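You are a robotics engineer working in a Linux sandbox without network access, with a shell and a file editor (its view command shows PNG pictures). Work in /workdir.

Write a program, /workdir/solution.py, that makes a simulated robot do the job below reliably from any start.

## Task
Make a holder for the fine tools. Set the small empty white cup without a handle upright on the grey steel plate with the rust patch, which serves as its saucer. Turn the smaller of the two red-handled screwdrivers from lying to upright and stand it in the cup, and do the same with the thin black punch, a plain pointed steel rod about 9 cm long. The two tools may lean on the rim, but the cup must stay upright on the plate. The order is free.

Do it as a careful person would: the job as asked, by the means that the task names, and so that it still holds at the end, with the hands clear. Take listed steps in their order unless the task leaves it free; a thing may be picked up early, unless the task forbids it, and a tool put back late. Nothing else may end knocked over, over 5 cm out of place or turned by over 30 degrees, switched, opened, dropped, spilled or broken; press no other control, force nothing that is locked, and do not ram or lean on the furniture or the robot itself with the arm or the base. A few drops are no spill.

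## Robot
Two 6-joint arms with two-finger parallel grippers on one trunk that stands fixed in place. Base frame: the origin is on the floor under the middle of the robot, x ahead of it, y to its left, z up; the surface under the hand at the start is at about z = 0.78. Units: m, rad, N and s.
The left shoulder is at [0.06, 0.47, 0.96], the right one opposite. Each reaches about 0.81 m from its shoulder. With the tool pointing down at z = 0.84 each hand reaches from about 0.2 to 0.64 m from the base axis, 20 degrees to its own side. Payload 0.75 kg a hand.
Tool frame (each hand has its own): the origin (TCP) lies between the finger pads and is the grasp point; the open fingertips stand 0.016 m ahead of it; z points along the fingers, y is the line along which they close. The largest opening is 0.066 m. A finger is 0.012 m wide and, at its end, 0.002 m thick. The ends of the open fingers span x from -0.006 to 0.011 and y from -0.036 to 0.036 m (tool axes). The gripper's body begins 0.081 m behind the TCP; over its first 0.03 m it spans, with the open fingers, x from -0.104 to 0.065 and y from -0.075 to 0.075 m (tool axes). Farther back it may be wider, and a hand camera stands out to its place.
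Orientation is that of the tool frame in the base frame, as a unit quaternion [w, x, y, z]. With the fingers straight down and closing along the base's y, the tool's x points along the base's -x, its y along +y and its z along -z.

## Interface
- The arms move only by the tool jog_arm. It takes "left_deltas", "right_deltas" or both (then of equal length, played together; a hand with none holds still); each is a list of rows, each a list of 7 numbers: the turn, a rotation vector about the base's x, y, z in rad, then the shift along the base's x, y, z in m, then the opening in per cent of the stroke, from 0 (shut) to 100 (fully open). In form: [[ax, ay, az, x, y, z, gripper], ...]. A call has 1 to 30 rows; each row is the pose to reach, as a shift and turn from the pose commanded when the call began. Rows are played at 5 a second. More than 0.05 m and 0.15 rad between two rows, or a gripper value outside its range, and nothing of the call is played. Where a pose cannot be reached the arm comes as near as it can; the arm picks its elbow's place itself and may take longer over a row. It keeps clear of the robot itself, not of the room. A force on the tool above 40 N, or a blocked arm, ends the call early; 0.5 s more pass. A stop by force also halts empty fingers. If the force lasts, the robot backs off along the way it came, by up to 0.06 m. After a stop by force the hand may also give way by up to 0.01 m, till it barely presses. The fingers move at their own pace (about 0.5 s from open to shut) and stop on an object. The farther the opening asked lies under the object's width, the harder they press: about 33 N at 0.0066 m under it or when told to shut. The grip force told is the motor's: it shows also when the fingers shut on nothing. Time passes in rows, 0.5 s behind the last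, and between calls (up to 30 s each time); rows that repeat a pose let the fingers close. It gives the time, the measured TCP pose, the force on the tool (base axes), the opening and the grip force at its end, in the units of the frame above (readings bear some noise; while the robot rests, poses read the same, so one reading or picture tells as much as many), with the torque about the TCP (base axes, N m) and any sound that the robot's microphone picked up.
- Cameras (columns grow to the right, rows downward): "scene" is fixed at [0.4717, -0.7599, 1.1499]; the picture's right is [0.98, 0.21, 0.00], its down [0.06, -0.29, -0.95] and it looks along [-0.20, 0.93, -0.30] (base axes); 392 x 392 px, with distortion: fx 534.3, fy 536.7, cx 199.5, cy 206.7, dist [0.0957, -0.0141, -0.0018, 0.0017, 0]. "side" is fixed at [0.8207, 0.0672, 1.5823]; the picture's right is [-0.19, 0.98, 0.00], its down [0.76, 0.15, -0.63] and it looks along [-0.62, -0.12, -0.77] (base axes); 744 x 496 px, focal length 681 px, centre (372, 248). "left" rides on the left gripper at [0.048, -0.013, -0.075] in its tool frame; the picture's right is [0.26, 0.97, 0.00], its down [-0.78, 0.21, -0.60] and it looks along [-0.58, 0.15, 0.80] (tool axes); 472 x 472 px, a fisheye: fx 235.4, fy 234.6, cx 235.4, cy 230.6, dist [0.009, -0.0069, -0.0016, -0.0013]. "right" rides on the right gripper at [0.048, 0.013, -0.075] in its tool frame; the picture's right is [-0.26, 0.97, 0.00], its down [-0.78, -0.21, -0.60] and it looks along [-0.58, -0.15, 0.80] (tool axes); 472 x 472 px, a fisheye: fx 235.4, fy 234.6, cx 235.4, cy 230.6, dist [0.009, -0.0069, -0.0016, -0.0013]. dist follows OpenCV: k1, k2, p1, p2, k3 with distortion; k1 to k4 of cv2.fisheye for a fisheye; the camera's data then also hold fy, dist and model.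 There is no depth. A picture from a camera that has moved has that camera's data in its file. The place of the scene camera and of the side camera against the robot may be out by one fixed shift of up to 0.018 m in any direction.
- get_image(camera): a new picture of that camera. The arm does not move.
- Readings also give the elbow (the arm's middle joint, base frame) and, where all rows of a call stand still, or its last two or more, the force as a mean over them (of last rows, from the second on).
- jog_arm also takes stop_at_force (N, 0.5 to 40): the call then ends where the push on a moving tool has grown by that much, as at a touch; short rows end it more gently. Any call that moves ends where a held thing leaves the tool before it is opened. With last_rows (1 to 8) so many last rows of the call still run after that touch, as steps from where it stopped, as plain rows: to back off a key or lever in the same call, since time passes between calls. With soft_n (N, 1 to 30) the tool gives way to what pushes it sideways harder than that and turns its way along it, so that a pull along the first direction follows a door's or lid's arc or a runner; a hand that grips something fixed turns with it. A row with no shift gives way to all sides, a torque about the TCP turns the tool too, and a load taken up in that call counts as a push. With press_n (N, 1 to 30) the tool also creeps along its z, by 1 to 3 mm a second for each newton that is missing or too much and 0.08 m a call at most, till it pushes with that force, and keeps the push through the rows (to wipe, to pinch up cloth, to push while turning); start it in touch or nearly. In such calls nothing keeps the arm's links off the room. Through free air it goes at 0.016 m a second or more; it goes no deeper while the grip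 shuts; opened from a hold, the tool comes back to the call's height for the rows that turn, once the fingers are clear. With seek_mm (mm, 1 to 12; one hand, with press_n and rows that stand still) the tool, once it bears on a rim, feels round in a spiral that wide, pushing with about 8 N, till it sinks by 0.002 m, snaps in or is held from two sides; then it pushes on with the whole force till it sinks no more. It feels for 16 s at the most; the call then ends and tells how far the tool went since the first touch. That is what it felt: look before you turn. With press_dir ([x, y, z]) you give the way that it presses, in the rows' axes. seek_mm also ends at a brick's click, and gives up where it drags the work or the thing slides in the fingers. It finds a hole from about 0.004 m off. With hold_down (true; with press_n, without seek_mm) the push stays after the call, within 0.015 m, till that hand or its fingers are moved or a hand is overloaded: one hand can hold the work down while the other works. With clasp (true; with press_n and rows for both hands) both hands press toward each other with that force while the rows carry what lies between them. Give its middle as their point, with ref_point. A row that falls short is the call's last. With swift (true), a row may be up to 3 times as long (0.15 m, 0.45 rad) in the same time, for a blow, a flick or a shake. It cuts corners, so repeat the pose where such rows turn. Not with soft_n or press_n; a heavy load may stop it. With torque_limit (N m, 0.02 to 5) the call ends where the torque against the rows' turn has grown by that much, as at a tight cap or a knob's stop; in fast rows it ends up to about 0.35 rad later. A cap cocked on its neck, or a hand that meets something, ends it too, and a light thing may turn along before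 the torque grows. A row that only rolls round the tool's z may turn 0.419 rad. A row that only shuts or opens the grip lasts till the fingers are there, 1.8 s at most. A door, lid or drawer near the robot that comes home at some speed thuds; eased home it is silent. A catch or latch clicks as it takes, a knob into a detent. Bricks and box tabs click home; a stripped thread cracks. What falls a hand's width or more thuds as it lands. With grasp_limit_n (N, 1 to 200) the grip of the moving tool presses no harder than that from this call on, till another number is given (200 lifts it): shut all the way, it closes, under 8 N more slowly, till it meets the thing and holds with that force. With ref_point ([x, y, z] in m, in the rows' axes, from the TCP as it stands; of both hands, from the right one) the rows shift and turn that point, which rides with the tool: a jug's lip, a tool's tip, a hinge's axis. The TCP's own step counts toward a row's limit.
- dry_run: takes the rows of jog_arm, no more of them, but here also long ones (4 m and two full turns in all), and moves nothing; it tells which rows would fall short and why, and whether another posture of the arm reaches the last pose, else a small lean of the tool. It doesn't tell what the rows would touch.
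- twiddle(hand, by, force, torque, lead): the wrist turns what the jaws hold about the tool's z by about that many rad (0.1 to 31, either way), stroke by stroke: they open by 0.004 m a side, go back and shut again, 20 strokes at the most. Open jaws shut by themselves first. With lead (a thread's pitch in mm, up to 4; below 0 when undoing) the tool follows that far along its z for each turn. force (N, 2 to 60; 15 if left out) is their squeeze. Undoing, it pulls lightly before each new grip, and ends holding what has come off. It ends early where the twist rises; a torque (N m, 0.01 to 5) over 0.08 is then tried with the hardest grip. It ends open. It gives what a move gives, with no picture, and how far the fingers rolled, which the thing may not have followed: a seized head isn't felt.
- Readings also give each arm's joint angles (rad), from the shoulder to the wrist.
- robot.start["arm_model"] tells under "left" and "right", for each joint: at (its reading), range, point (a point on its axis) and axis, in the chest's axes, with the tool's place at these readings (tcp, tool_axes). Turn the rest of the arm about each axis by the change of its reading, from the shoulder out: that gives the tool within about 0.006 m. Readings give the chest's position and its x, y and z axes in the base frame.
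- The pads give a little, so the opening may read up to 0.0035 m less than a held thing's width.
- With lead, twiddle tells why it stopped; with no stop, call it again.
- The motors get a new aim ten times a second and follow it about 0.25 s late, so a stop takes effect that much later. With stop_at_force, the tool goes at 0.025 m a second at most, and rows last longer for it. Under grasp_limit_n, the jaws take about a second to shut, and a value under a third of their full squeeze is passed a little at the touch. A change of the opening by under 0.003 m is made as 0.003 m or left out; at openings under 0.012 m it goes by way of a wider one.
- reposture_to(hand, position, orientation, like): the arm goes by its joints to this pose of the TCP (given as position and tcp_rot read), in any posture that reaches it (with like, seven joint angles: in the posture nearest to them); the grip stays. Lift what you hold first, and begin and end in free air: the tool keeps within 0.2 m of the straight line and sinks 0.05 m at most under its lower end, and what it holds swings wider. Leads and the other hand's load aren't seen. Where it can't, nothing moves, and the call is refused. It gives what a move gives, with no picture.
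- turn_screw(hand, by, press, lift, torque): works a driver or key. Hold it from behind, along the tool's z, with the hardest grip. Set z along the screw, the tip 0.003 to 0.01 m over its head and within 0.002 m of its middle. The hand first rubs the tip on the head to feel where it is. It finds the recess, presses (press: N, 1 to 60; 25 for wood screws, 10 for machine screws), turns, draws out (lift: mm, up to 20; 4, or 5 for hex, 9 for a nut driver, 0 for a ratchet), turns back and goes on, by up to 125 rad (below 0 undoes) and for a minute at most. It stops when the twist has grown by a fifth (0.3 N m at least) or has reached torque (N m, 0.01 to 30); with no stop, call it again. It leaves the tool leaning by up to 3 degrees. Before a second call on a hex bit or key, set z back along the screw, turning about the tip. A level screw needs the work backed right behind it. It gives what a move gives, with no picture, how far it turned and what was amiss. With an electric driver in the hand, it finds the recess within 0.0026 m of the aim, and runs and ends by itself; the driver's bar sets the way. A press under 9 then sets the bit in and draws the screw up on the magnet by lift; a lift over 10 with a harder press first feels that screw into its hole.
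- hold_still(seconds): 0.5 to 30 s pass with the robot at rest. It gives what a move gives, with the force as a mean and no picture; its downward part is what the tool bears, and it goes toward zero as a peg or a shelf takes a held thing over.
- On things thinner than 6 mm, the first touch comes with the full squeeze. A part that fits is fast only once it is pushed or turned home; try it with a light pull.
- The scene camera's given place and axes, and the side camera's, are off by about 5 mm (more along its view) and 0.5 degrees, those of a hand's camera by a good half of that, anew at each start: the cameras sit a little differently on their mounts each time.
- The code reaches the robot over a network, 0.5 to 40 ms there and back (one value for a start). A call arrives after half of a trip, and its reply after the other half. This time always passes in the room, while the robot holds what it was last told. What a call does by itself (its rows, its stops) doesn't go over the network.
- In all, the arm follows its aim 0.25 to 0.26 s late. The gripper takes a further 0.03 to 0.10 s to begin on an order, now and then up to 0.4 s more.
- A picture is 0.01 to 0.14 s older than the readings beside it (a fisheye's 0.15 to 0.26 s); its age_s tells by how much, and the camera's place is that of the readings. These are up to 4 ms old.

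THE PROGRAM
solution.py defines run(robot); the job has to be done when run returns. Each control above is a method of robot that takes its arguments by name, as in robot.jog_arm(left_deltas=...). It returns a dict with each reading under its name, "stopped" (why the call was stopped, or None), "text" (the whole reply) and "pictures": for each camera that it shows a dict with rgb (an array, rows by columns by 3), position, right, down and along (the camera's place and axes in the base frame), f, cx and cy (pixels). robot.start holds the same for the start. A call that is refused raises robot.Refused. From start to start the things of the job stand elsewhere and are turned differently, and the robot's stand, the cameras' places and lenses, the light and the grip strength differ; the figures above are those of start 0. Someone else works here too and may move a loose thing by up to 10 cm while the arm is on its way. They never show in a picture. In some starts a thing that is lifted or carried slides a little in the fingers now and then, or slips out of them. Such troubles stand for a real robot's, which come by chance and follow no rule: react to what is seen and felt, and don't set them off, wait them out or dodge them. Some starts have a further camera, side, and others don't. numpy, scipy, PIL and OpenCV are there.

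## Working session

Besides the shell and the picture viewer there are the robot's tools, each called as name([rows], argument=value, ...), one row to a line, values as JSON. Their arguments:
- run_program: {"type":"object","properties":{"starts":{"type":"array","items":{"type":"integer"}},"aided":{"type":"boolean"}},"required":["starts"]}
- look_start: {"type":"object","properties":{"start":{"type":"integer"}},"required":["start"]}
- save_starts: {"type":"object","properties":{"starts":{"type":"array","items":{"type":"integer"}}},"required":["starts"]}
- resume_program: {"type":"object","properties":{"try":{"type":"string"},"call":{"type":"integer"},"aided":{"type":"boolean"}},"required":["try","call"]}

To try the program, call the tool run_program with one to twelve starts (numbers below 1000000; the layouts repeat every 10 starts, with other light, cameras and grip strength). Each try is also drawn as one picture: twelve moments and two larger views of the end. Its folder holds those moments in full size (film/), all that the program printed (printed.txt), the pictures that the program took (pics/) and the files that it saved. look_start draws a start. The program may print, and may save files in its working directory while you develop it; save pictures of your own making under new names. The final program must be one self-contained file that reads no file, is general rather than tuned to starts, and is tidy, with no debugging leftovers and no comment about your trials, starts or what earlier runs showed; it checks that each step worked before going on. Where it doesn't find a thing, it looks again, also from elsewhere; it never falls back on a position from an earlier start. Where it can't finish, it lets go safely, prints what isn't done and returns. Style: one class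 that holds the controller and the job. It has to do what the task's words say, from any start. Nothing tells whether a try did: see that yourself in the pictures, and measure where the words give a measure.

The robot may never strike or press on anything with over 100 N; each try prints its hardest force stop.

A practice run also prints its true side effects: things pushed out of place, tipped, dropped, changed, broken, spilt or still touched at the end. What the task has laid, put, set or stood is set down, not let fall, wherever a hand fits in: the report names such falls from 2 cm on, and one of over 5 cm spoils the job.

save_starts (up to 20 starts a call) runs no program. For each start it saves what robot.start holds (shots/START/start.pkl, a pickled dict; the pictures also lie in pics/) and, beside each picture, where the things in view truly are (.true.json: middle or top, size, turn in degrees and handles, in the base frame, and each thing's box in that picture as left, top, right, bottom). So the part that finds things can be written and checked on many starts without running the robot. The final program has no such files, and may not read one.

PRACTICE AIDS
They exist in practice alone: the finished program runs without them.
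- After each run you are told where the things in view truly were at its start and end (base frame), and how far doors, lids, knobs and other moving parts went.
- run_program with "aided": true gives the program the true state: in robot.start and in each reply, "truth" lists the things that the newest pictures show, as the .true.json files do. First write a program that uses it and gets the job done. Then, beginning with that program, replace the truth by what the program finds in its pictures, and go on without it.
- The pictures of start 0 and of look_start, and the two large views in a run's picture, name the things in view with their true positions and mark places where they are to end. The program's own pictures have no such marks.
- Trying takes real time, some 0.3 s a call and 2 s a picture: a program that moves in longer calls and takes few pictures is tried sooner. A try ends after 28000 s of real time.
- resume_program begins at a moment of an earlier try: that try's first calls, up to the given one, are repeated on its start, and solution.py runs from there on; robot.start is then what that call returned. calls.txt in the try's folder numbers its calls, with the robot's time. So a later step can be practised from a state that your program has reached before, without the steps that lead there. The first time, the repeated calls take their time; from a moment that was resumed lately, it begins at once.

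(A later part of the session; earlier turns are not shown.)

```bash
cd /workdir && wc -l src/*.py && cat src/a_geom.py
```

```text
  355 src/a_geom.py
  324 src/b_see.py
  767 src/c_job.py
   57 src/z_dev.py
 1503 total
"""Sets the white cup on the rusty plate and stands the punch and the small screwdriver in it.

The arms' readings are off by constant joint offsets.  These are fitted from how the texture of
the bench mat shifts between pictures of the hand cameras, so that all things can be measured,
and all moves planned, in the true base frame.
"""
from itertools import combinations, product
from types import SimpleNamespace

import cv2
import numpy as np
from scipy.ndimage import uniform_filter
from scipy.optimize import least_squares
from scipy.spatial.transform import Rotation

# The robot.  Joints: waist, shoulder, elbow, forearm roll, wrist pitch, wrist roll.
HANDS = ("left", "right")
SIDE = {"left": 1, "right": -1}
SHOULDER = {hand: np.array([0.06, 0.47 * SIDE[hand], 0.96]) for hand in HANDS}
UPPER_ARM, UPPER_ARM_BEND, FOREARM, HAND_LENGTH = 0.30585, 0.19595, 0.3, 0.1997
JOINT_LOW = np.array([-3.0, -1.7, 0.42, -2.95, 0.25, -2.95])  # clear of stops and singularities
JOINT_HIGH = np.array([3.0, 1.15, 2.8, 2.95, 2.1, 2.95])
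JOINT_FRICTION = np.array([0.002, 0.0175, 0.007, 0.003, 0.003, 0.003])  # half the dead band, rad
JOINT_SAG = np.array([0.0, -0.018, -0.008, 0.0, 0.0, 0.0])  # command minus reading at rest
STROKE = 0.066
FINGERTIP = 0.016
FINGER_SECTIONS = ((0.016, -0.006, 0.007, 0.003),  # z, least x, most x, thickness
                   (-0.045, -0.020, 0.027, 0.024),
                   (-0.070, -0.022, 0.026, 0.030))
HAND_BOXES = (((-0.022, 0.022), (-0.075, 0.075), (-0.100, -0.072)),  # rail
              ((-0.104, -0.050), (-0.028, 0.028), (-0.125, -0.090)),  # housing
              ((0.035, 0.065), (-0.025, 0.025), (-0.098, -0.070)),  # camera
              ((-0.035, 0.035), (-0.030, 0.030), (-0.230, -0.100)))  # wrist
STAND_FRONT, STAND_TOP = 0.17, 0.833

# The bench and the things of the job.
BENCH_Z = 0.78
BENCH_AREA = (0.19, 0.70, -0.60, 0.48)  # least and most x, least and most y
CUP_RADIUS, CUP_BORE, CUP_HEIGHT, CUP_FLOOR = 0.027, 0.0245, 0.070, 0.004
PLATE_SIZE, PLATE_HEIGHT = np.array([0.110, 0.080]), 0.008
# Lengths run from the butt: body is the part of the tool's own colour, profile gives radii.
# light is the log of the body's brightness over the mat's; leans are those of a grasping hand.
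TOOLS = {
    "punch": SimpleNamespace(
        length=0.086, radius=0.0035, body=0.086, balance=0.038, grip_in=0.008, leans=(10, 0, 18),
        profile=((0.0, 0.062, 0.084), (0.0035, 0.0035, 0.0014)), light=0.0, light_range=0.4),
    "screwdriver": SimpleNamespace(
        length=0.088, radius=0.006, body=0.060, balance=0.038, grip_in=0.009, leans=(20, 10, 0),
        profile=((0.0, 0.0595, 0.0605), (0.0055, 0.0055, 0.0015)), light=0.1, light_range=0.8)}
UP = np.array([0.0, 0.0, 1.0])


# ---------------------------------------------------------------------------------- geometry

def rot_y(angle):
    c, s = np.cos(angle), np.sin(angle)
    return np.array([[c, 0, s], [0, 1, 0], [-s, 0, c]])


def rot_z(angle):
    c, s = np.cos(angle), np.sin(angle)
    return np.array([[c, -s, 0], [s, c, 0], [0, 0, 1]])


def turn(rotvec):
    return cv2.Rodrigues(np.array(rotvec, float))[0]


def turn_between(start, end):
    return Rotation.from_matrix(end @ start.T).as_rotvec()


def unit(vector):
    return vector / np.linalg.norm(vector, axis=-1, keepdims=True)


def aligning(start, end):
    """The least rotation that turns one direction into another."""
    axis = np.cross(unit(start), unit(end))
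    return turn(unit(axis + 1e-12) * np.arctan2(np.linalg.norm(axis), unit(start) @ unit(end)))


def level(angle):
    """The horizontal unit vector of that bearing."""
    return np.stack([np.cos(angle), np.sin(angle), np.zeros_like(angle, float)], -1)


def bearing(vector):
    return np.arctan2(vector[1], vector[0])


def gap(a, b):
    """Horizontal distance."""
    return np.linalg.norm((np.asarray(a) - b)[..., :2], axis=-1)


def at_height(point, z):
    return np.array([point[0], point[1], z])


def segment_distance(points, a, b):
    share = np.clip((points - a) @ (b - a) / ((b - a) @ (b - a)), 0, 1)
    return np.linalg.norm(points - a - share[..., None] * (b - a), axis=-1)


def hand_axes(heading, tilt):
    """Tool axes with the fingers swung from straight down toward heading, the camera behind."""
    return rot_z(heading) @ rot_y(-tilt) @ np.diag([-1.0, 1.0, -1.0])


def forward(hand, q):
    """Position and axes of the TCP at these joint angles."""
    waist = rot_z(q[0])
    elbow = SHOULDER[hand] + waist @ rot_y(q[1] + UPPER_ARM_BEND)[:, 2] * UPPER_ARM
    forearm = waist @ rot_y(q[1] + q[2])
    axes = forearm @ rot_z(q[3]) @ rot_y(q[4]) @ rot_z(q[5])
    return elbow + forearm[:, 2] * FOREARM + axes[:, 2] * HAND_LENGTH, axes


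def inverse(hand, position, axes):
    """Joint angles for a TCP pose, elbow up and wrist pitched down; None beyond reach."""
    wrist = position - axes[:, 2] * HAND_LENGTH - SHOULDER[hand]
    cosine = (wrist @ wrist - UPPER_ARM ** 2 - FOREARM ** 2) / (2 * UPPER_ARM * FOREARM)
    if abs(cosine) > 1:
        return None
    bend = np.arccos(cosine)
    pitch = (np.arctan2(np.hypot(*wrist[:2]), wrist[2])
             - np.arctan2(FOREARM * np.sin(bend), UPPER_ARM + FOREARM * cosine))
    rest = (rot_z(bearing(wrist)) @ rot_y(pitch + bend)).T @ axes
    return np.array([bearing(wrist), pitch - UPPER_ARM_BEND, bend + UPPER_ARM_BEND,
                     bearing(rest[:, 2]), np.arccos(np.clip(rest[2, 2], -1, 1)),
                     np.arctan2(rest[2, 1], -rest[2, 0])])


def inverse_position(hand, position, q):
    """The first three joints of q changed so that the TCP comes to position; None if it can't."""
    q = q.copy()
    for _ in range(12):
        here = forward(hand, q)[0]
        if np.linalg.norm(position - here) < 2e-4:
            return q
        jacobian = np.array([forward(hand, q + step)[0] - here for step in 1e-4 * np.eye(6)[:3]])
        q[:3] += np.clip(np.linalg.lstsq(jacobian.T / 1e-4, position - here, 1e-3)[0], -0.3, 0.3)
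    return None


def read_joints(reading, hand):
    q, mirror = reading[hand + "_joint angles"], -SIDE[hand]
    return np.array([mirror * q[0], q[1], q[3], mirror * q[4], q[5], mirror * q[6]])


def corrected(hand, q, offsets, position, axes):
    """Where a frame on the hand truly is that the motors' angles q put at position and axes."""
    (read_at, read_axes), (true_at, true_axes) = forward(hand, q), forward(hand, q + offsets)
    error = true_axes @ read_axes.T
    return true_at + error @ (position - read_at), error @ axes


def finger_points(opening, side):
    """Points that outline one finger, in the tool frame."""
    corners = np.array([(x, side * (opening / 2 + y), z) for z, low, high, thick in FINGER_SECTIONS
                        for x in (low, high) for y in (0, thick)])
    between = [corners[:-4] * (1 - share) + corners[4:] * share for share in (0.2, 0.45, 0.7)]
    return np.concatenate([corners] + between)


def hand_points(opening):
    """Points that outline the whole hand, in the tool frame."""
    boxes = [list(product(*[np.linspace(low, high, 2 + int((high - low) / 0.05))
                            for low, high in box])) for box in HAND_BOXES]
    return np.concatenate([finger_points(opening, 1), finger_points(opening, -1)] + boxes)


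# ----------------------------------------------------------------------------------- cameras

def to_pixels(view, points):
    """Projects points of the base frame through the fisheye of a hand camera."""
    local = (points - view.position) @ view.axes
    radius = np.hypot(local[..., 0], local[..., 1]) + 1e-12
    angle = np.minimum(np.arctan2(radius, local[..., 2]), 1.45)
    bent = angle * np.polyval(np.r_[view.dist[::-1], 1], angle * angle)
    return local[..., :2] * (bent / radius)[..., None] * view.focal + view.centre


def to_rays(view, pixels):
    """Directions, in the base frame, in which the camera sees these pixels."""
    flat = (pixels - view.centre) / view.focal
    bent = np.linalg.norm(flat, axis=-1, keepdims=True) + 1e-12
    angle = bent
    for _ in range(4):
        angle = bent / np.polyval(np.r_[view.dist[::-1], 1], angle * angle)
    return np.concatenate([flat / bent * np.sin(angle), np.cos(angle)], -1) @ view.axes.T


def hit_level(origin, rays, z):
    return origin + rays * ((z - origin[..., 2]) / np.minimum(rays[..., 2], -1e-3))[..., None]


def read_pixels(image, pixels):
    """The values of an image at these places; zero outside it."""
    flat = pixels.reshape(-1, 2).astype(np.float32)
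    grid = np.resize(flat, (len(flat) // 1024 + 1, 1024, 2))
    values = cv2.remap(image, grid, None, cv2.INTER_LINEAR).reshape(-1, *image.shape[2:])
    return values[:len(flat)].reshape(pixels.shape[:-1] + image.shape[2:])


def sample(view, image, points):
    """The values of an image of that view where it shows the points."""
    return read_pixels(image, to_pixels(view, points))


def bench_grid(cell, z, area=BENCH_AREA):
    x, y = np.meshgrid(np.arange(*area[:2], cell), np.arange(*area[2:], cell), indexing="ij")
    return np.stack([x, y, np.full_like(x, z)], -1)


def footprint(view, points):
    """How much of a level surface at these points one pixel covers, in m."""
    offset = points - view.position
    return (offset ** 2).sum(-1) / np.maximum(-offset[..., 2], 1e-3) / view.focal[0]


def blur(image, sigma):
    return cv2.GaussianBlur(image.astype(np.float32), (0, 0), sigma)


def masked_blur(image, mask, sigma):
    return blur(image * mask, sigma) / (blur(mask, sigma) + 1e-6)


def grown(mask, pixels):
    disc = cv2.getStructuringElement(cv2.MORPH_ELLIPSE, (2 * abs(pixels) + 1,) * 2)
    return (cv2.dilate if pixels > 0 else cv2.erode)(mask.astype(np.uint8), disc) > 0


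def covered(view, solids, margin):
    """The pixels that convex solids, each given by points, hide in a view."""
    mask = np.zeros(view.light.shape, np.uint8)
    for points in solids:
        cv2.fillConvexPoly(mask, cv2.convexHull(to_pixels(view, points).astype(np.int32)), 1)
    return grown(mask, margin)


def make_view(picture, hand, reading):
    """A picture of a hand camera, with its lens, its stated pose and its colour measures."""
    u, _, v = np.linalg.svd(np.array([picture[axis] for axis in ("right", "down", "along")]).T)
    view = SimpleNamespace(
        hand=hand, q=read_joints(reading, hand), opening=reading[hand + "_opening"],
        stated=(np.array(picture["position"], float), u @ v),
        focal=np.array([picture["f"], picture.get("fy", picture["f"])]),
        centre=np.array([picture["cx"], picture["cy"]]),
        dist=np.array(picture.get("dist", np.zeros(4)), float)[:4])
    view.position, view.axes = view.stated
    view.rgb = np.asarray(picture["rgb"])
    logs = np.log(blur(view.rgb, 0.7) + 4)
    view.light = logs.mean(2)
    view.green = logs[..., 1] - logs[..., 0]  # high on the mat, near 0 on grey, negative on red
    view.warm = logs[..., 1] - logs[..., 2]  # negative on blue, high on wood and brass

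    rows, columns = np.indices(view.light.shape)
    inside = np.hypot(columns - view.centre[0], rows - view.centre[1]) < 1.03 * view.focal[0]
    tcp, axes = forward(hand, view.q)
    fingers = [tcp + finger_points(view.opening, side) @ axes.T for side in (1, -1)]
    view.free = (inside & ~covered(view, fingers, 8) & (rows < 0.86 * len(rows))).astype(np.float32)
    view.mat = (inside & (blur(view.green, 1) > 0.22) & (blur(view.warm, 1) > 0.02)
                & (view.light > np.log(18))).astype(np.float32)
    view.light -= np.median(view.light[view.mat > 0]) if view.mat.mean() > 0.03 else np.log(60)
    return view


# ------------------------------------------------------------------------------- calibration

TEXTURE_CELL, TEXTURE_PATCH = 0.0015, 16
# Expected errors: per hand six joint offsets and the camera's turn and shift; the bench's height.
CALIBRATION_SPREAD = np.r_[2 * ([0.015, 0.01, 0.01, 0.05, 0.05, 0.06] + 3 * [0.004] + 3 * [0.002]),
                           0.003]


def hand_errors(calibration, hand):
    """Joint offsets, camera turn and camera shift of one hand."""
    start = 12 * HANDS.index(hand)
    return np.split(calibration[start:start + 12], [6, 9])


def camera_pose(view, calibration):
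    offsets, camera_turn, camera_shift = hand_errors(calibration, view.hand)
    position, axes = corrected(view.hand, view.q, offsets, *view.stated)
    return position + axes @ camera_shift - calibration[-1] * UP, axes @ turn(camera_turn)


def mat_texture(view, grid):
    """The mat's fine mottling as seen from above, and where it is known."""
    known = sample(view, grown(view.mat > 0, -3).astype(np.float32), grid) > 0.99
    known = (known & (footprint(view, grid) < 0.003)).astype(np.float32)
    shade = sample(view, view.light - 0.3 * view.green, grid)
    return (masked_blur(shade, known, 1.1) - masked_blur(shade, known, 6)) * known, known


def match_textures(first, second, grid, reach):
    """Pairs of bench points at which two textures show the same spot of the mat."""
    (texture, known), (other, other_known) = first, second
    half, search = TEXTURE_PATCH, int(reach / TEXTURE_CELL)
    padded = cv2.copyMakeBorder(other, *[search] * 4, cv2.BORDER_CONSTANT)
    cover = np.minimum(*[cv2.blur(mask, (2 * half + 1,) * 2) for mask in (known, other_known)])
    found = []
    for i, j in product(*[range(half, size - half, half) for size in known.shape]):
        if cover[i, j] < 0.65:
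            continue
        patch = texture[i - half:i + half + 1, j - half:j + half + 1]
        around = padded[i - half:i + half + 1 + 2 * search, j - half:j + half + 1 + 2 * search]
        score = cv2.matchTemplate(around, patch, cv2.TM_CCORR_NORMED)
        a, b = np.unravel_index(score.argmax(), score.shape)
        if score[a, b] > 0.5 and 0 < min(a, b) and max(a, b) < 2 * search:
            fine = [(low - high) / (2 * (low + high - 2 * top) - 1e-9)
                    for low, top, high in (score[a - 1:a + 2, b], score[a, b - 1:b + 2])]
            shift = (np.array([a, b]) + fine - search) * TEXTURE_CELL
            found.append((grid[i, j], grid[i, j] + np.r_[shift, 0]))
    if len(found) < 7:
        return None
    found = np.array(found)
    ends = [np.ascontiguousarray(found[:, k, :2] * 1000, np.float32) for k in (0, 1)]
    agree = cv2.estimateAffine2D(*ends, ransacReprojThreshold=1.5 + 40 * reach)[1].ravel() > 0
    return found[agree] if agree.sum() >= max(7, 0.4 * len(found)) else None


def tie_views(first, second, points):
    """Turns matched bench points into rays of the two cameras, which outlast a calibration."""
    views = (first, second)
    spread = np.hypot(*[footprint(view, points[:, k]) for k, view in enumerate(views)])
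    return SimpleNamespace(
        views=views, spread=0.0002 + 0.3 * spread, weight=min(1.0, np.sqrt(12 / len(points))),
        rays=[unit(points[:, k] - view.position) @ view.axes for k, view in enumerate(views)])


def fit_calibration(ties, calibration):
    """The errors of arms, cameras and bench height under which the tied rays meet on the bench."""
    views = {id(view): view for tie in ties for view in tie.views}

    def misses(errors):
        poses = {key: camera_pose(view, errors) for key, view in views.items()}
        out = []
        for tie in ties:
            hits = [hit_level(poses[id(view)][0], rays @ poses[id(view)][1].T, BENCH_Z)
                    for view, rays in zip(tie.views, tie.rays)]
            out.append((hits[0] - hits[1])[:, :2] / tie.spread[:, None])
        return np.concatenate(out)

    weights = np.concatenate([np.full(len(tie.spread), tie.weight) for tie in ties])
    for limit in (30.0, 4.0, 2.0):
        trust = weights / np.sqrt(1 + (misses(calibration) ** 2).sum(1) / limit ** 2)
        fit = least_squares(
            lambda x: np.r_[(misses(x) * trust[:, None]).ravel(), x / CALIBRATION_SPREAD],
            calibration, x_scale=CALIBRATION_SPREAD, max_nfev=2)
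        calibration = fit.x
    return calibration
```

```bash
cd /workdir && cat src/b_see.py
```

```text
# -------------------------------------------------------------------------------- perception
# A thing is found by laying its model over a picture in many poses at once and scoring how well
# the picture bears each out.  Its marks are the cup's base and rim, the plate's middle, or a
# tool's butt and tip.

SEARCH_CELL = 0.003
CUP_LEVELS = np.array([BENCH_Z, BENCH_Z + PLATE_HEIGHT])


def thing_at(marks, quality=0.0, **more):
    return SimpleNamespace(marks=np.array(marks), quality=quality, **more)


def tube(ends, radius):
    """Points round both ends of a cylinder."""
    first = unit(np.cross(ends[1] - ends[0], [0.36, 0.48, 0.8]))
    second = unit(np.cross(ends[1] - ends[0], first))
    ring = level(np.arange(0, 2 * np.pi, np.pi / 8))[:, :2] @ np.array([first, second])
    return np.concatenate([end + radius * ring for end in ends])


def solid(name, marks):
    return tube(marks, CUP_RADIUS if name == "cup" else TOOLS[name].radius)


def over_plate(plate, points, margin=0.0):
    return (np.abs((points - plate.marks[0]) @ plate.axes)[..., :2] < PLATE_SIZE / 2 - margin).all(-1)


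def layers(view, hidden, *images):
    """Stacks images with a last layer that tells what neither fingers nor hidden solids cover."""
    return np.dstack([*images, view.free * ~covered(view, hidden, 3)]).astype(np.float32)


def ramp(value, low, high):
    return np.clip((value - low) / (high - low), 0, 1)


def all_pairs(first, second):
    """Each row of first joined with each row, or number, of second."""
    return np.c_[np.repeat(first, len(second), 0), np.concatenate([second] * len(first))]


def climb(score, pose, steps):
    """Improves a pose by trying all sums of the steps, which shrink when none helps."""
    moves = np.array(list(product((0, -1, 1), repeat=len(steps)))) @ steps
    for size, reach in ((1, 0.002), (0.5, 0.0014), (0.25, 0.0008), (0.1, 0.0008)):
        for _ in range(12):
            scores = score(pose + size * moves, reach)
            pose = pose + size * moves[scores.argmax()]
            if scores.argmax() == 0:
                break
    return scores.max(), pose


def best_fit(score, seeds, steps, tries=3):
    """Climbs from the best few seeds that lie apart; returns score and pose of the winner."""
    scores = np.concatenate([score(seeds[i:i + 2000], 0.002) for i in range(0, len(seeds), 2000)])
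    fits = []
    while len(fits) < tries and scores.max() > -np.inf:
        seed = seeds[scores.argmax()]
        fits.append(climb(score, seed, steps))
        scores[gap(seeds, seed) < 0.015] = -np.inf
    return max(fits, key=lambda fit: fit[0])


def search_places(view, z, around, radius):
    """A grid of places at height z, and which of them are well in view and within radius."""
    grid = bench_grid(SEARCH_CELL, z)
    wanted = (footprint(view, grid) < 0.003) & (sample(view, view.free, grid) > 0.5)
    return grid, wanted if around is None else (wanted | (radius < 0.03)) & (gap(grid, around) < radius)


def colour_share(view, image, body):
    _, colour, free = np.moveaxis(sample(view, image, body), -1, 0)
    return ((colour * free).sum(-1) + 0.3) / (free.sum(-1) + 0.4)


def agreement(view, image, outline, reach, least_seen):
    """The share of each outline at which the image steps up, looking reach to both sides of it.

    An outline is its points, their outward directions, and points that show the thing's colour."""
    edge, normal, body = outline
    pixels = to_pixels(view, edge)
    across = to_pixels(view, edge + reach * normal) - pixels + 1e-6
    across *= np.maximum(1, 1.2 / np.linalg.norm(across, axis=-1, keepdims=True))
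    inner, outer = read_pixels(image, pixels - across), read_pixels(image, pixels + across)
    seen = inner[..., 2] * outer[..., 2]
    found = (seen * np.maximum(np.tanh(inner[..., 0] - outer[..., 0]), -0.3)).sum(-1)
    share = found / np.maximum(seen.sum(-1), least_seen * seen.shape[-1])
    return share * np.minimum(colour_share(view, image, body) / 0.75, 1)


def cup_outline(poses, camera):
    """A pose is the middle of the rim and the lean of the axis along x and y."""
    rim = poses[:, None, :3]
    axis = unit(np.concatenate([poses[:, None, 3:], np.ones((len(poses), 1, 1))], -1))
    toward = camera - rim - ((camera - rim) * axis).sum(-1, keepdims=True) * axis + 1e-9
    tangent = np.arccos(np.minimum(CUP_RADIUS / np.linalg.norm(toward, axis=-1), 1))
    far = tangent + (2 * np.pi - 2 * tangent) * np.linspace(0, 1, 18)
    lip = np.tile(np.arange(20) * np.pi / 10, (len(poses), 1))
    angle = np.c_[far, lip, tangent * np.repeat([1, -1], 7), tangent * np.linspace(-0.9, 0.9, 8)]
    radial = (np.cos(angle)[..., None] * unit(toward)
              + np.sin(angle)[..., None] * np.cross(axis, unit(toward)))
    radius = np.repeat([CUP_RADIUS, CUP_BORE, CUP_RADIUS], [18, 20, 22])[:, None]
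    depth = np.r_[np.zeros(38), np.tile(np.linspace(0.1, 0.9, 7), 2), np.full(8, 0.99)]
    edge = rim + radius * radial - (depth * (tangent > 0))[..., None] * CUP_HEIGHT * axis
    body = np.concatenate([rim + 0.0255 * radial[:, 18:38:3],
                           rim + CUP_RADIUS * radial[:, -6:-2] - 0.04 * axis], 1)
    return edge, np.where(radius == CUP_BORE, -radial, radial), body


def cup_image(view, hidden):
    white = (np.abs(view.green) < 0.17) & (np.abs(view.warm - 0.12) < 0.2) & (view.light > -0.1)
    return layers(view, hidden, view.light / 0.25 - np.clip(view.green, 0, 1) / 0.4, white)


def fit_cup(view, image, rims, least_seen, standing=True):
    """Fits the cup, with its height and lean left free, from the best of these places of its rim."""
    def score(poses, reach):
        value = agreement(view, image, cup_outline(poses, view.position), reach, least_seen)
        hovering = np.abs(poses[:, 2:3] - CUP_HEIGHT - CUP_LEVELS).min(1)
        return value - 0.45 * np.hypot(*poses[:, 3:].T) - 4 * standing * np.minimum(hovering, 0.01)

    rim = best_fit(score, all_pairs(rims, np.zeros((1, 2))), 0.002 * np.eye(5)[:2])[1][:3]
    steps = np.diag([0.002, 0.002, 0, 0.04, 0.04])
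    steps[2, :3] = 0.003 * unit(view.position - rim)
    leans = np.array(list(product(np.linspace(-0.3, 0.3, 9), repeat=2)))
    quality, pose = best_fit(score, all_pairs(rim[None], leans), steps)
    return thing_at([pose[:3] - CUP_HEIGHT * unit(np.r_[pose[3:], 1]), pose[:3]], quality)


def find_cup(view, around, radius, hidden, least_seen=0.7):
    image = cup_image(view, hidden)
    rims = np.concatenate([grid[wanted] for grid, wanted in (
        search_places(view, floor + CUP_HEIGHT, around, radius) for floor in CUP_LEVELS)])
    if len(rims):
        rims = rims[colour_share(view, image, rims[:, None] + 0.0255 * level(np.arange(6))) > 0.6]
    return fit_cup(view, image, rims, least_seen) if len(rims) else None


def find_held_cup(view, rim):
    """The cup in the fingers, which may have slid from where its rim is thought."""
    shifts = np.array(list(product(*2 * [np.arange(-0.009, 0.01, 0.003)],
                                   np.arange(-0.021, 0.007, 0.003))))
    return fit_cup(view, cup_image(view, ()), rim + shifts, 0.6, standing=False)


def plate_outline(poses, camera):
    """A pose is x, y and yaw.  Sides that face the camera end at the bench, others at the top."""
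    centre = np.c_[poses[:, :2], np.full(len(poses), BENCH_Z + PLATE_HEIGHT)][:, None]
    axes = np.stack([level(poses[:, 2]), level(poses[:, 2] + np.pi / 2)], 1)
    outward = np.repeat([[1, 0], [-1, 0], [0, 1], [0, -1]], 9, axis=0)
    spots = outward + np.abs(outward[:, ::-1]) * np.tile(np.linspace(-0.88, 0.88, 9), 4)[:, None]
    edge, normal = centre + spots * PLATE_SIZE / 2 @ axes, outward @ axes
    edge[..., 2] -= PLATE_HEIGHT * (((camera - edge) * normal).sum(-1) > 0)
    return edge, normal, centre + spots[::2] * PLATE_SIZE * 0.42 @ axes


def find_plate(view, around, radius, hidden):
    """The plate: a grey rectangle round a patch of rust, or close to where it is known to be."""
    grey = (np.abs(view.green + 0.04) < 0.17) & (np.abs(view.warm - 0.14) < 0.14) & (view.light > 0)
    rust = (np.abs(view.green + 0.5) < 0.3) & (np.abs(view.warm - 0.3) < 0.15)
    image = layers(view, hidden, -np.clip(view.green, 0, 1) / 0.15, grey)
    grid, wanted = search_places(view, BENCH_Z + PLATE_HEIGHT, around, radius)
    tracking = around is not None and radius < 0.03
    if not tracking:
        wanted = grown(wanted & (sample(view, rust.astype(np.float32), grid) > 0.9), 10)
    if not wanted[::2, ::2].any():
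        return None
    seeds = all_pairs(grid[::2, ::2][wanted[::2, ::2]][:, :2], np.radians(np.arange(0, 180, 7.5)))
    seeds = seeds[colour_share(view, image, plate_outline(seeds, view.position)[2]) > 0.6]
    if not len(seeds):
        return None

    def score(poses, reach):
        return agreement(view, image, plate_outline(poses, view.position), 1.7 * reach,
                         0.5 if tracking else 0.65)

    quality, (x, y, yaw) = best_fit(score, seeds, np.diag([0.003, 0.003, 0.05]))
    return thing_at([(x, y, BENCH_Z + PLATE_HEIGHT)], quality, axes=rot_z(yaw))


def tool_image(view, name, hidden):
    """Layers: three colour measures; the colour of the tool's body; that of any part of it."""
    grey = ramp(np.abs(view.green + 0.02), 0.24, 0.1) * ramp(np.abs(view.warm - 0.1), 0.3, 0.18)
    if name == "punch":
        body = anywhere = grey * ramp(view.light, 0.95, 0.65)
    else:
        body = ramp(view.green, -0.15, -0.55) * ramp(view.warm + 0.3 * view.green, 0.2, 0.05)
        anywhere = np.maximum(body, grey * ramp(view.light, 0.1, 0.4))
    return layers(view, hidden, view.green / 0.15, view.warm / 0.15, view.light / 0.4,
                  body, anywhere)


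def likeness(view, image, name, butt, way, reach, least_seen, on_mat=0.0):
    """How well the picture matches the silhouette of a tool, for many butts and ways to the tip.

    A pixel counts as tool if it has the tool's colour and differs from both flanks beside it.
    on_mat is the share of the tool that must have the mat beside it."""
    kind, coarse = TOOLS[name], reach > 0.0015
    along = np.arange(-0.007, kind.length + 0.008, 0.0066 if coarse else 0.002)[:, None]
    across = (kind.radius + 0.0045) * np.linspace(-1, 1, 5 if coarse else 13)
    middle = butt[:, None] + along * way[:, None]
    sight = middle - view.position
    side = unit(np.cross(way[:, None], sight))
    soft = 0.5 * reach + 0.7 * np.linalg.norm(sight, axis=-1)[..., None] / view.focal[0]
    seen = sample(view, image, middle[:, :, None] + across[:, None] * side[:, :, None])
    colour, flanks, spine = seen[..., :3], seen[:, :, [0, -1], :3], seen[:, :, len(across) // 2]
    contrast = np.linalg.norm(colour[:, :, :, None] - flanks[:, :, None], axis=-1).min(-1)
    found = seen[..., 4] * ramp(contrast, 0.4, 1.3)

    def band(offset, low, high):
        return (np.tanh((offset - low) / soft) - np.tanh((offset - high) / soft)) / 2

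    radius = np.interp(along, *kind.profile)
    shape = band(across, -radius, radius) * band(along, 0, kind.length)
    stress = np.where((along < 0.006) | (along > kind.length - 0.02), 2.0, 1.0)
    free = seen[..., 5].min(2, keepdims=True)
    shown, whole = (free * stress * shape ** 2).sum((1, 2)), (stress * shape ** 2).sum((1, 2))
    misfit = (free * stress * (found - shape) ** 2).sum((1, 2))
    body = free * (np.abs(along - kind.body / 2) < 0.4 * kind.body) + 1e-6
    body = (body * spine).sum(1) / body.sum(1)
    score = (shown - misfit) / np.maximum(shown, least_seen * whole) - ramp(body[:, 3], 0.7, 0.2)
    if np.any(on_mat):
        mat_beside = (flanks[..., 0] > 0.6).sum((1, 2)) / (2 * free.sum((1, 2)) + 1e-6)
        score -= 0.6 * ramp(0.75 * on_mat - mat_beside, 0, 0.5)
        score -= 0.4 * ramp(np.abs(0.4 * body[:, 2] - kind.light), kind.light_range,
                            kind.light_range + 0.3)
    return score


def resting(kind, poses, plate):
    """Butts and ways of a tool that lies at x, y and yaw: on the bench, the plate, or both."""
    way = level(poses[:, 2])
    butt = np.c_[poses[:, :2], np.full(len(poses), BENCH_Z + kind.radius)] - kind.body / 2 * way
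    if plate is None:
        return butt, way, 1.0
    along = np.linspace(0, kind.length, 23)
    over = over_plate(plate, butt[:, None] + along[:, None] * way[:, None])
    rest = along[np.where(over, np.abs(along - kind.balance), np.inf).argmin(1)]
    flat = over[:, np.abs(along - kind.balance).argmin()]
    low_end = np.where(rest > kind.balance, 0, kind.length)
    slope = np.where(over.any(1) & ~flat, PLATE_HEIGHT / (rest - low_end + 1e-9), 0)
    butt[:, 2] += np.where(flat, PLATE_HEIGHT, -slope * low_end)
    return butt, unit(way + slope[:, None] * UP), 1 - over.mean(1)


def find_lying_tool(view, name, around, radius, hidden, plate):
    kind, image = TOOLS[name], tool_image(view, name, hidden)
    grid, wanted = search_places(view, BENCH_Z + kind.radius, around, radius)
    colour = sample(view, image, grid)[..., 3]
    slender = (colour > 0.5) & (cv2.blur(colour, (7, 7)) < 0.7)
    if plate is not None and name == "punch":
        slender |= over_plate(plate, grid, -0.006) & (sample(view, view.light, grid) < 0.25)
    if not (wanted & slender).any():
        return None

    def score(poses, reach):
        butt, way, on_mat = resting(kind, poses, plate)
        return likeness(view, image, name, butt, way, reach, 0.7, on_mat + 1e-6)

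    seeds = all_pairs(grid[wanted & slender][:, :2], np.radians(np.arange(0, 360, 5)))
    butt, way, _ = resting(kind, seeds, None)
    body = sample(view, image, butt[:, None] + np.linspace(0.1, 0.9, 5)[:, None] * kind.body
                  * way[:, None])
    seeds = seeds[(body[..., 3] * body[..., 5]).sum(1) > 0.55 * body[..., 5].sum(1) + 0.3]
    if not len(seeds):
        return None
    steps = np.diag([0.002, 0.002, 0.04])
    pose = best_fit(score, seeds, steps)[1]
    steps[:2, :2] = 0.004 * level(pose[2])[:2], 0.001 * level(pose[2] + np.pi / 2)[:2]
    quality, pose = max([climb(score, pose + [0, 0, half_turn], steps) for half_turn in (0, np.pi)],
                        key=lambda fit: fit[0])
    (butt,), (way,), _ = resting(kind, pose[None], plate)
    return thing_at([butt, butt + kind.length * way], quality)


def find_held_tool(view, name, marks, tcp, axes):
    """A tool in the fingers, which may have slid along itself and turned about the pinch.

    Its marks, as given and as returned, are in the tool frame."""
    image, way = tool_image(view, name, ()), unit(marks[1] - marks[0])
    overhang = ((0, 0, FINGERTIP - 0.004) - marks[0]) @ way

    def butt_and_way(poses):
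        turned = Rotation.from_rotvec(poses[:, 1:] * [0, 1, 0]).apply(way)
        return marks[0] + overhang * way + (poses[:, :1] - overhang) * turned, turned

    def score(poses, reach):
        butt, turned = butt_and_way(poses)
        value = likeness(view, image, name, tcp + butt @ axes.T, turned @ axes.T, reach, 0.5)
        return value - 3 * np.abs(poses[:, 0]) - 0.15 * np.abs(poses[:, 1])

    seeds = all_pairs(np.arange(-0.008, 0.0141, 0.002), np.radians(np.arange(-90, 91, 3)))
    quality, pose = best_fit(score, seeds, np.diag([0.002, 0.04]))
    (butt,), (turned,) = butt_and_way(pose[None])
    return thing_at([butt, butt + TOOLS[name].length * turned], quality)


def find_standing_tool(view, name, cup):
    """A tool that stands tip down on the floor of the cup, seen through the cup's mouth."""
    kind, (base, rim) = TOOLS[name], cup.marks
    image = tool_image(view, name, ())
    wall = solid("cup", cup.marks)
    image[..., -1] *= ~covered(view, [wall], 0) | covered(view, [wall[len(wall) // 2:]], 0)

    def butt_and_way(poses):
        foot = base + np.c_[poses[:, :2], np.full(len(poses), CUP_FLOOR)]
        way = unit(foot - rim - np.c_[poses[:, 2:], np.zeros(len(poses))])
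        return foot - kind.length * way, way

    def score(poses, reach):
        outside = (np.maximum(np.hypot(*poses[:, :2].T) - CUP_BORE, 0)
                   + np.maximum(np.hypot(*poses[:, 2:].T) + kind.radius - CUP_BORE, 0))
        return likeness(view, image, name, *butt_and_way(poses), reach, 0.6) - 50 * outside

    feet = np.array(list(product(np.arange(-0.02, 0.021, 0.004), repeat=2)))
    leans = (CUP_BORE - kind.radius) * level(np.radians(np.arange(0, 360, 10)))[:, :2]
    quality, pose = best_fit(score, all_pairs(feet, leans), 0.002 * np.eye(4), 2)
    (butt,), (way,) = butt_and_way(pose[None])
    return thing_at([butt, butt + kind.length * way], quality)
```

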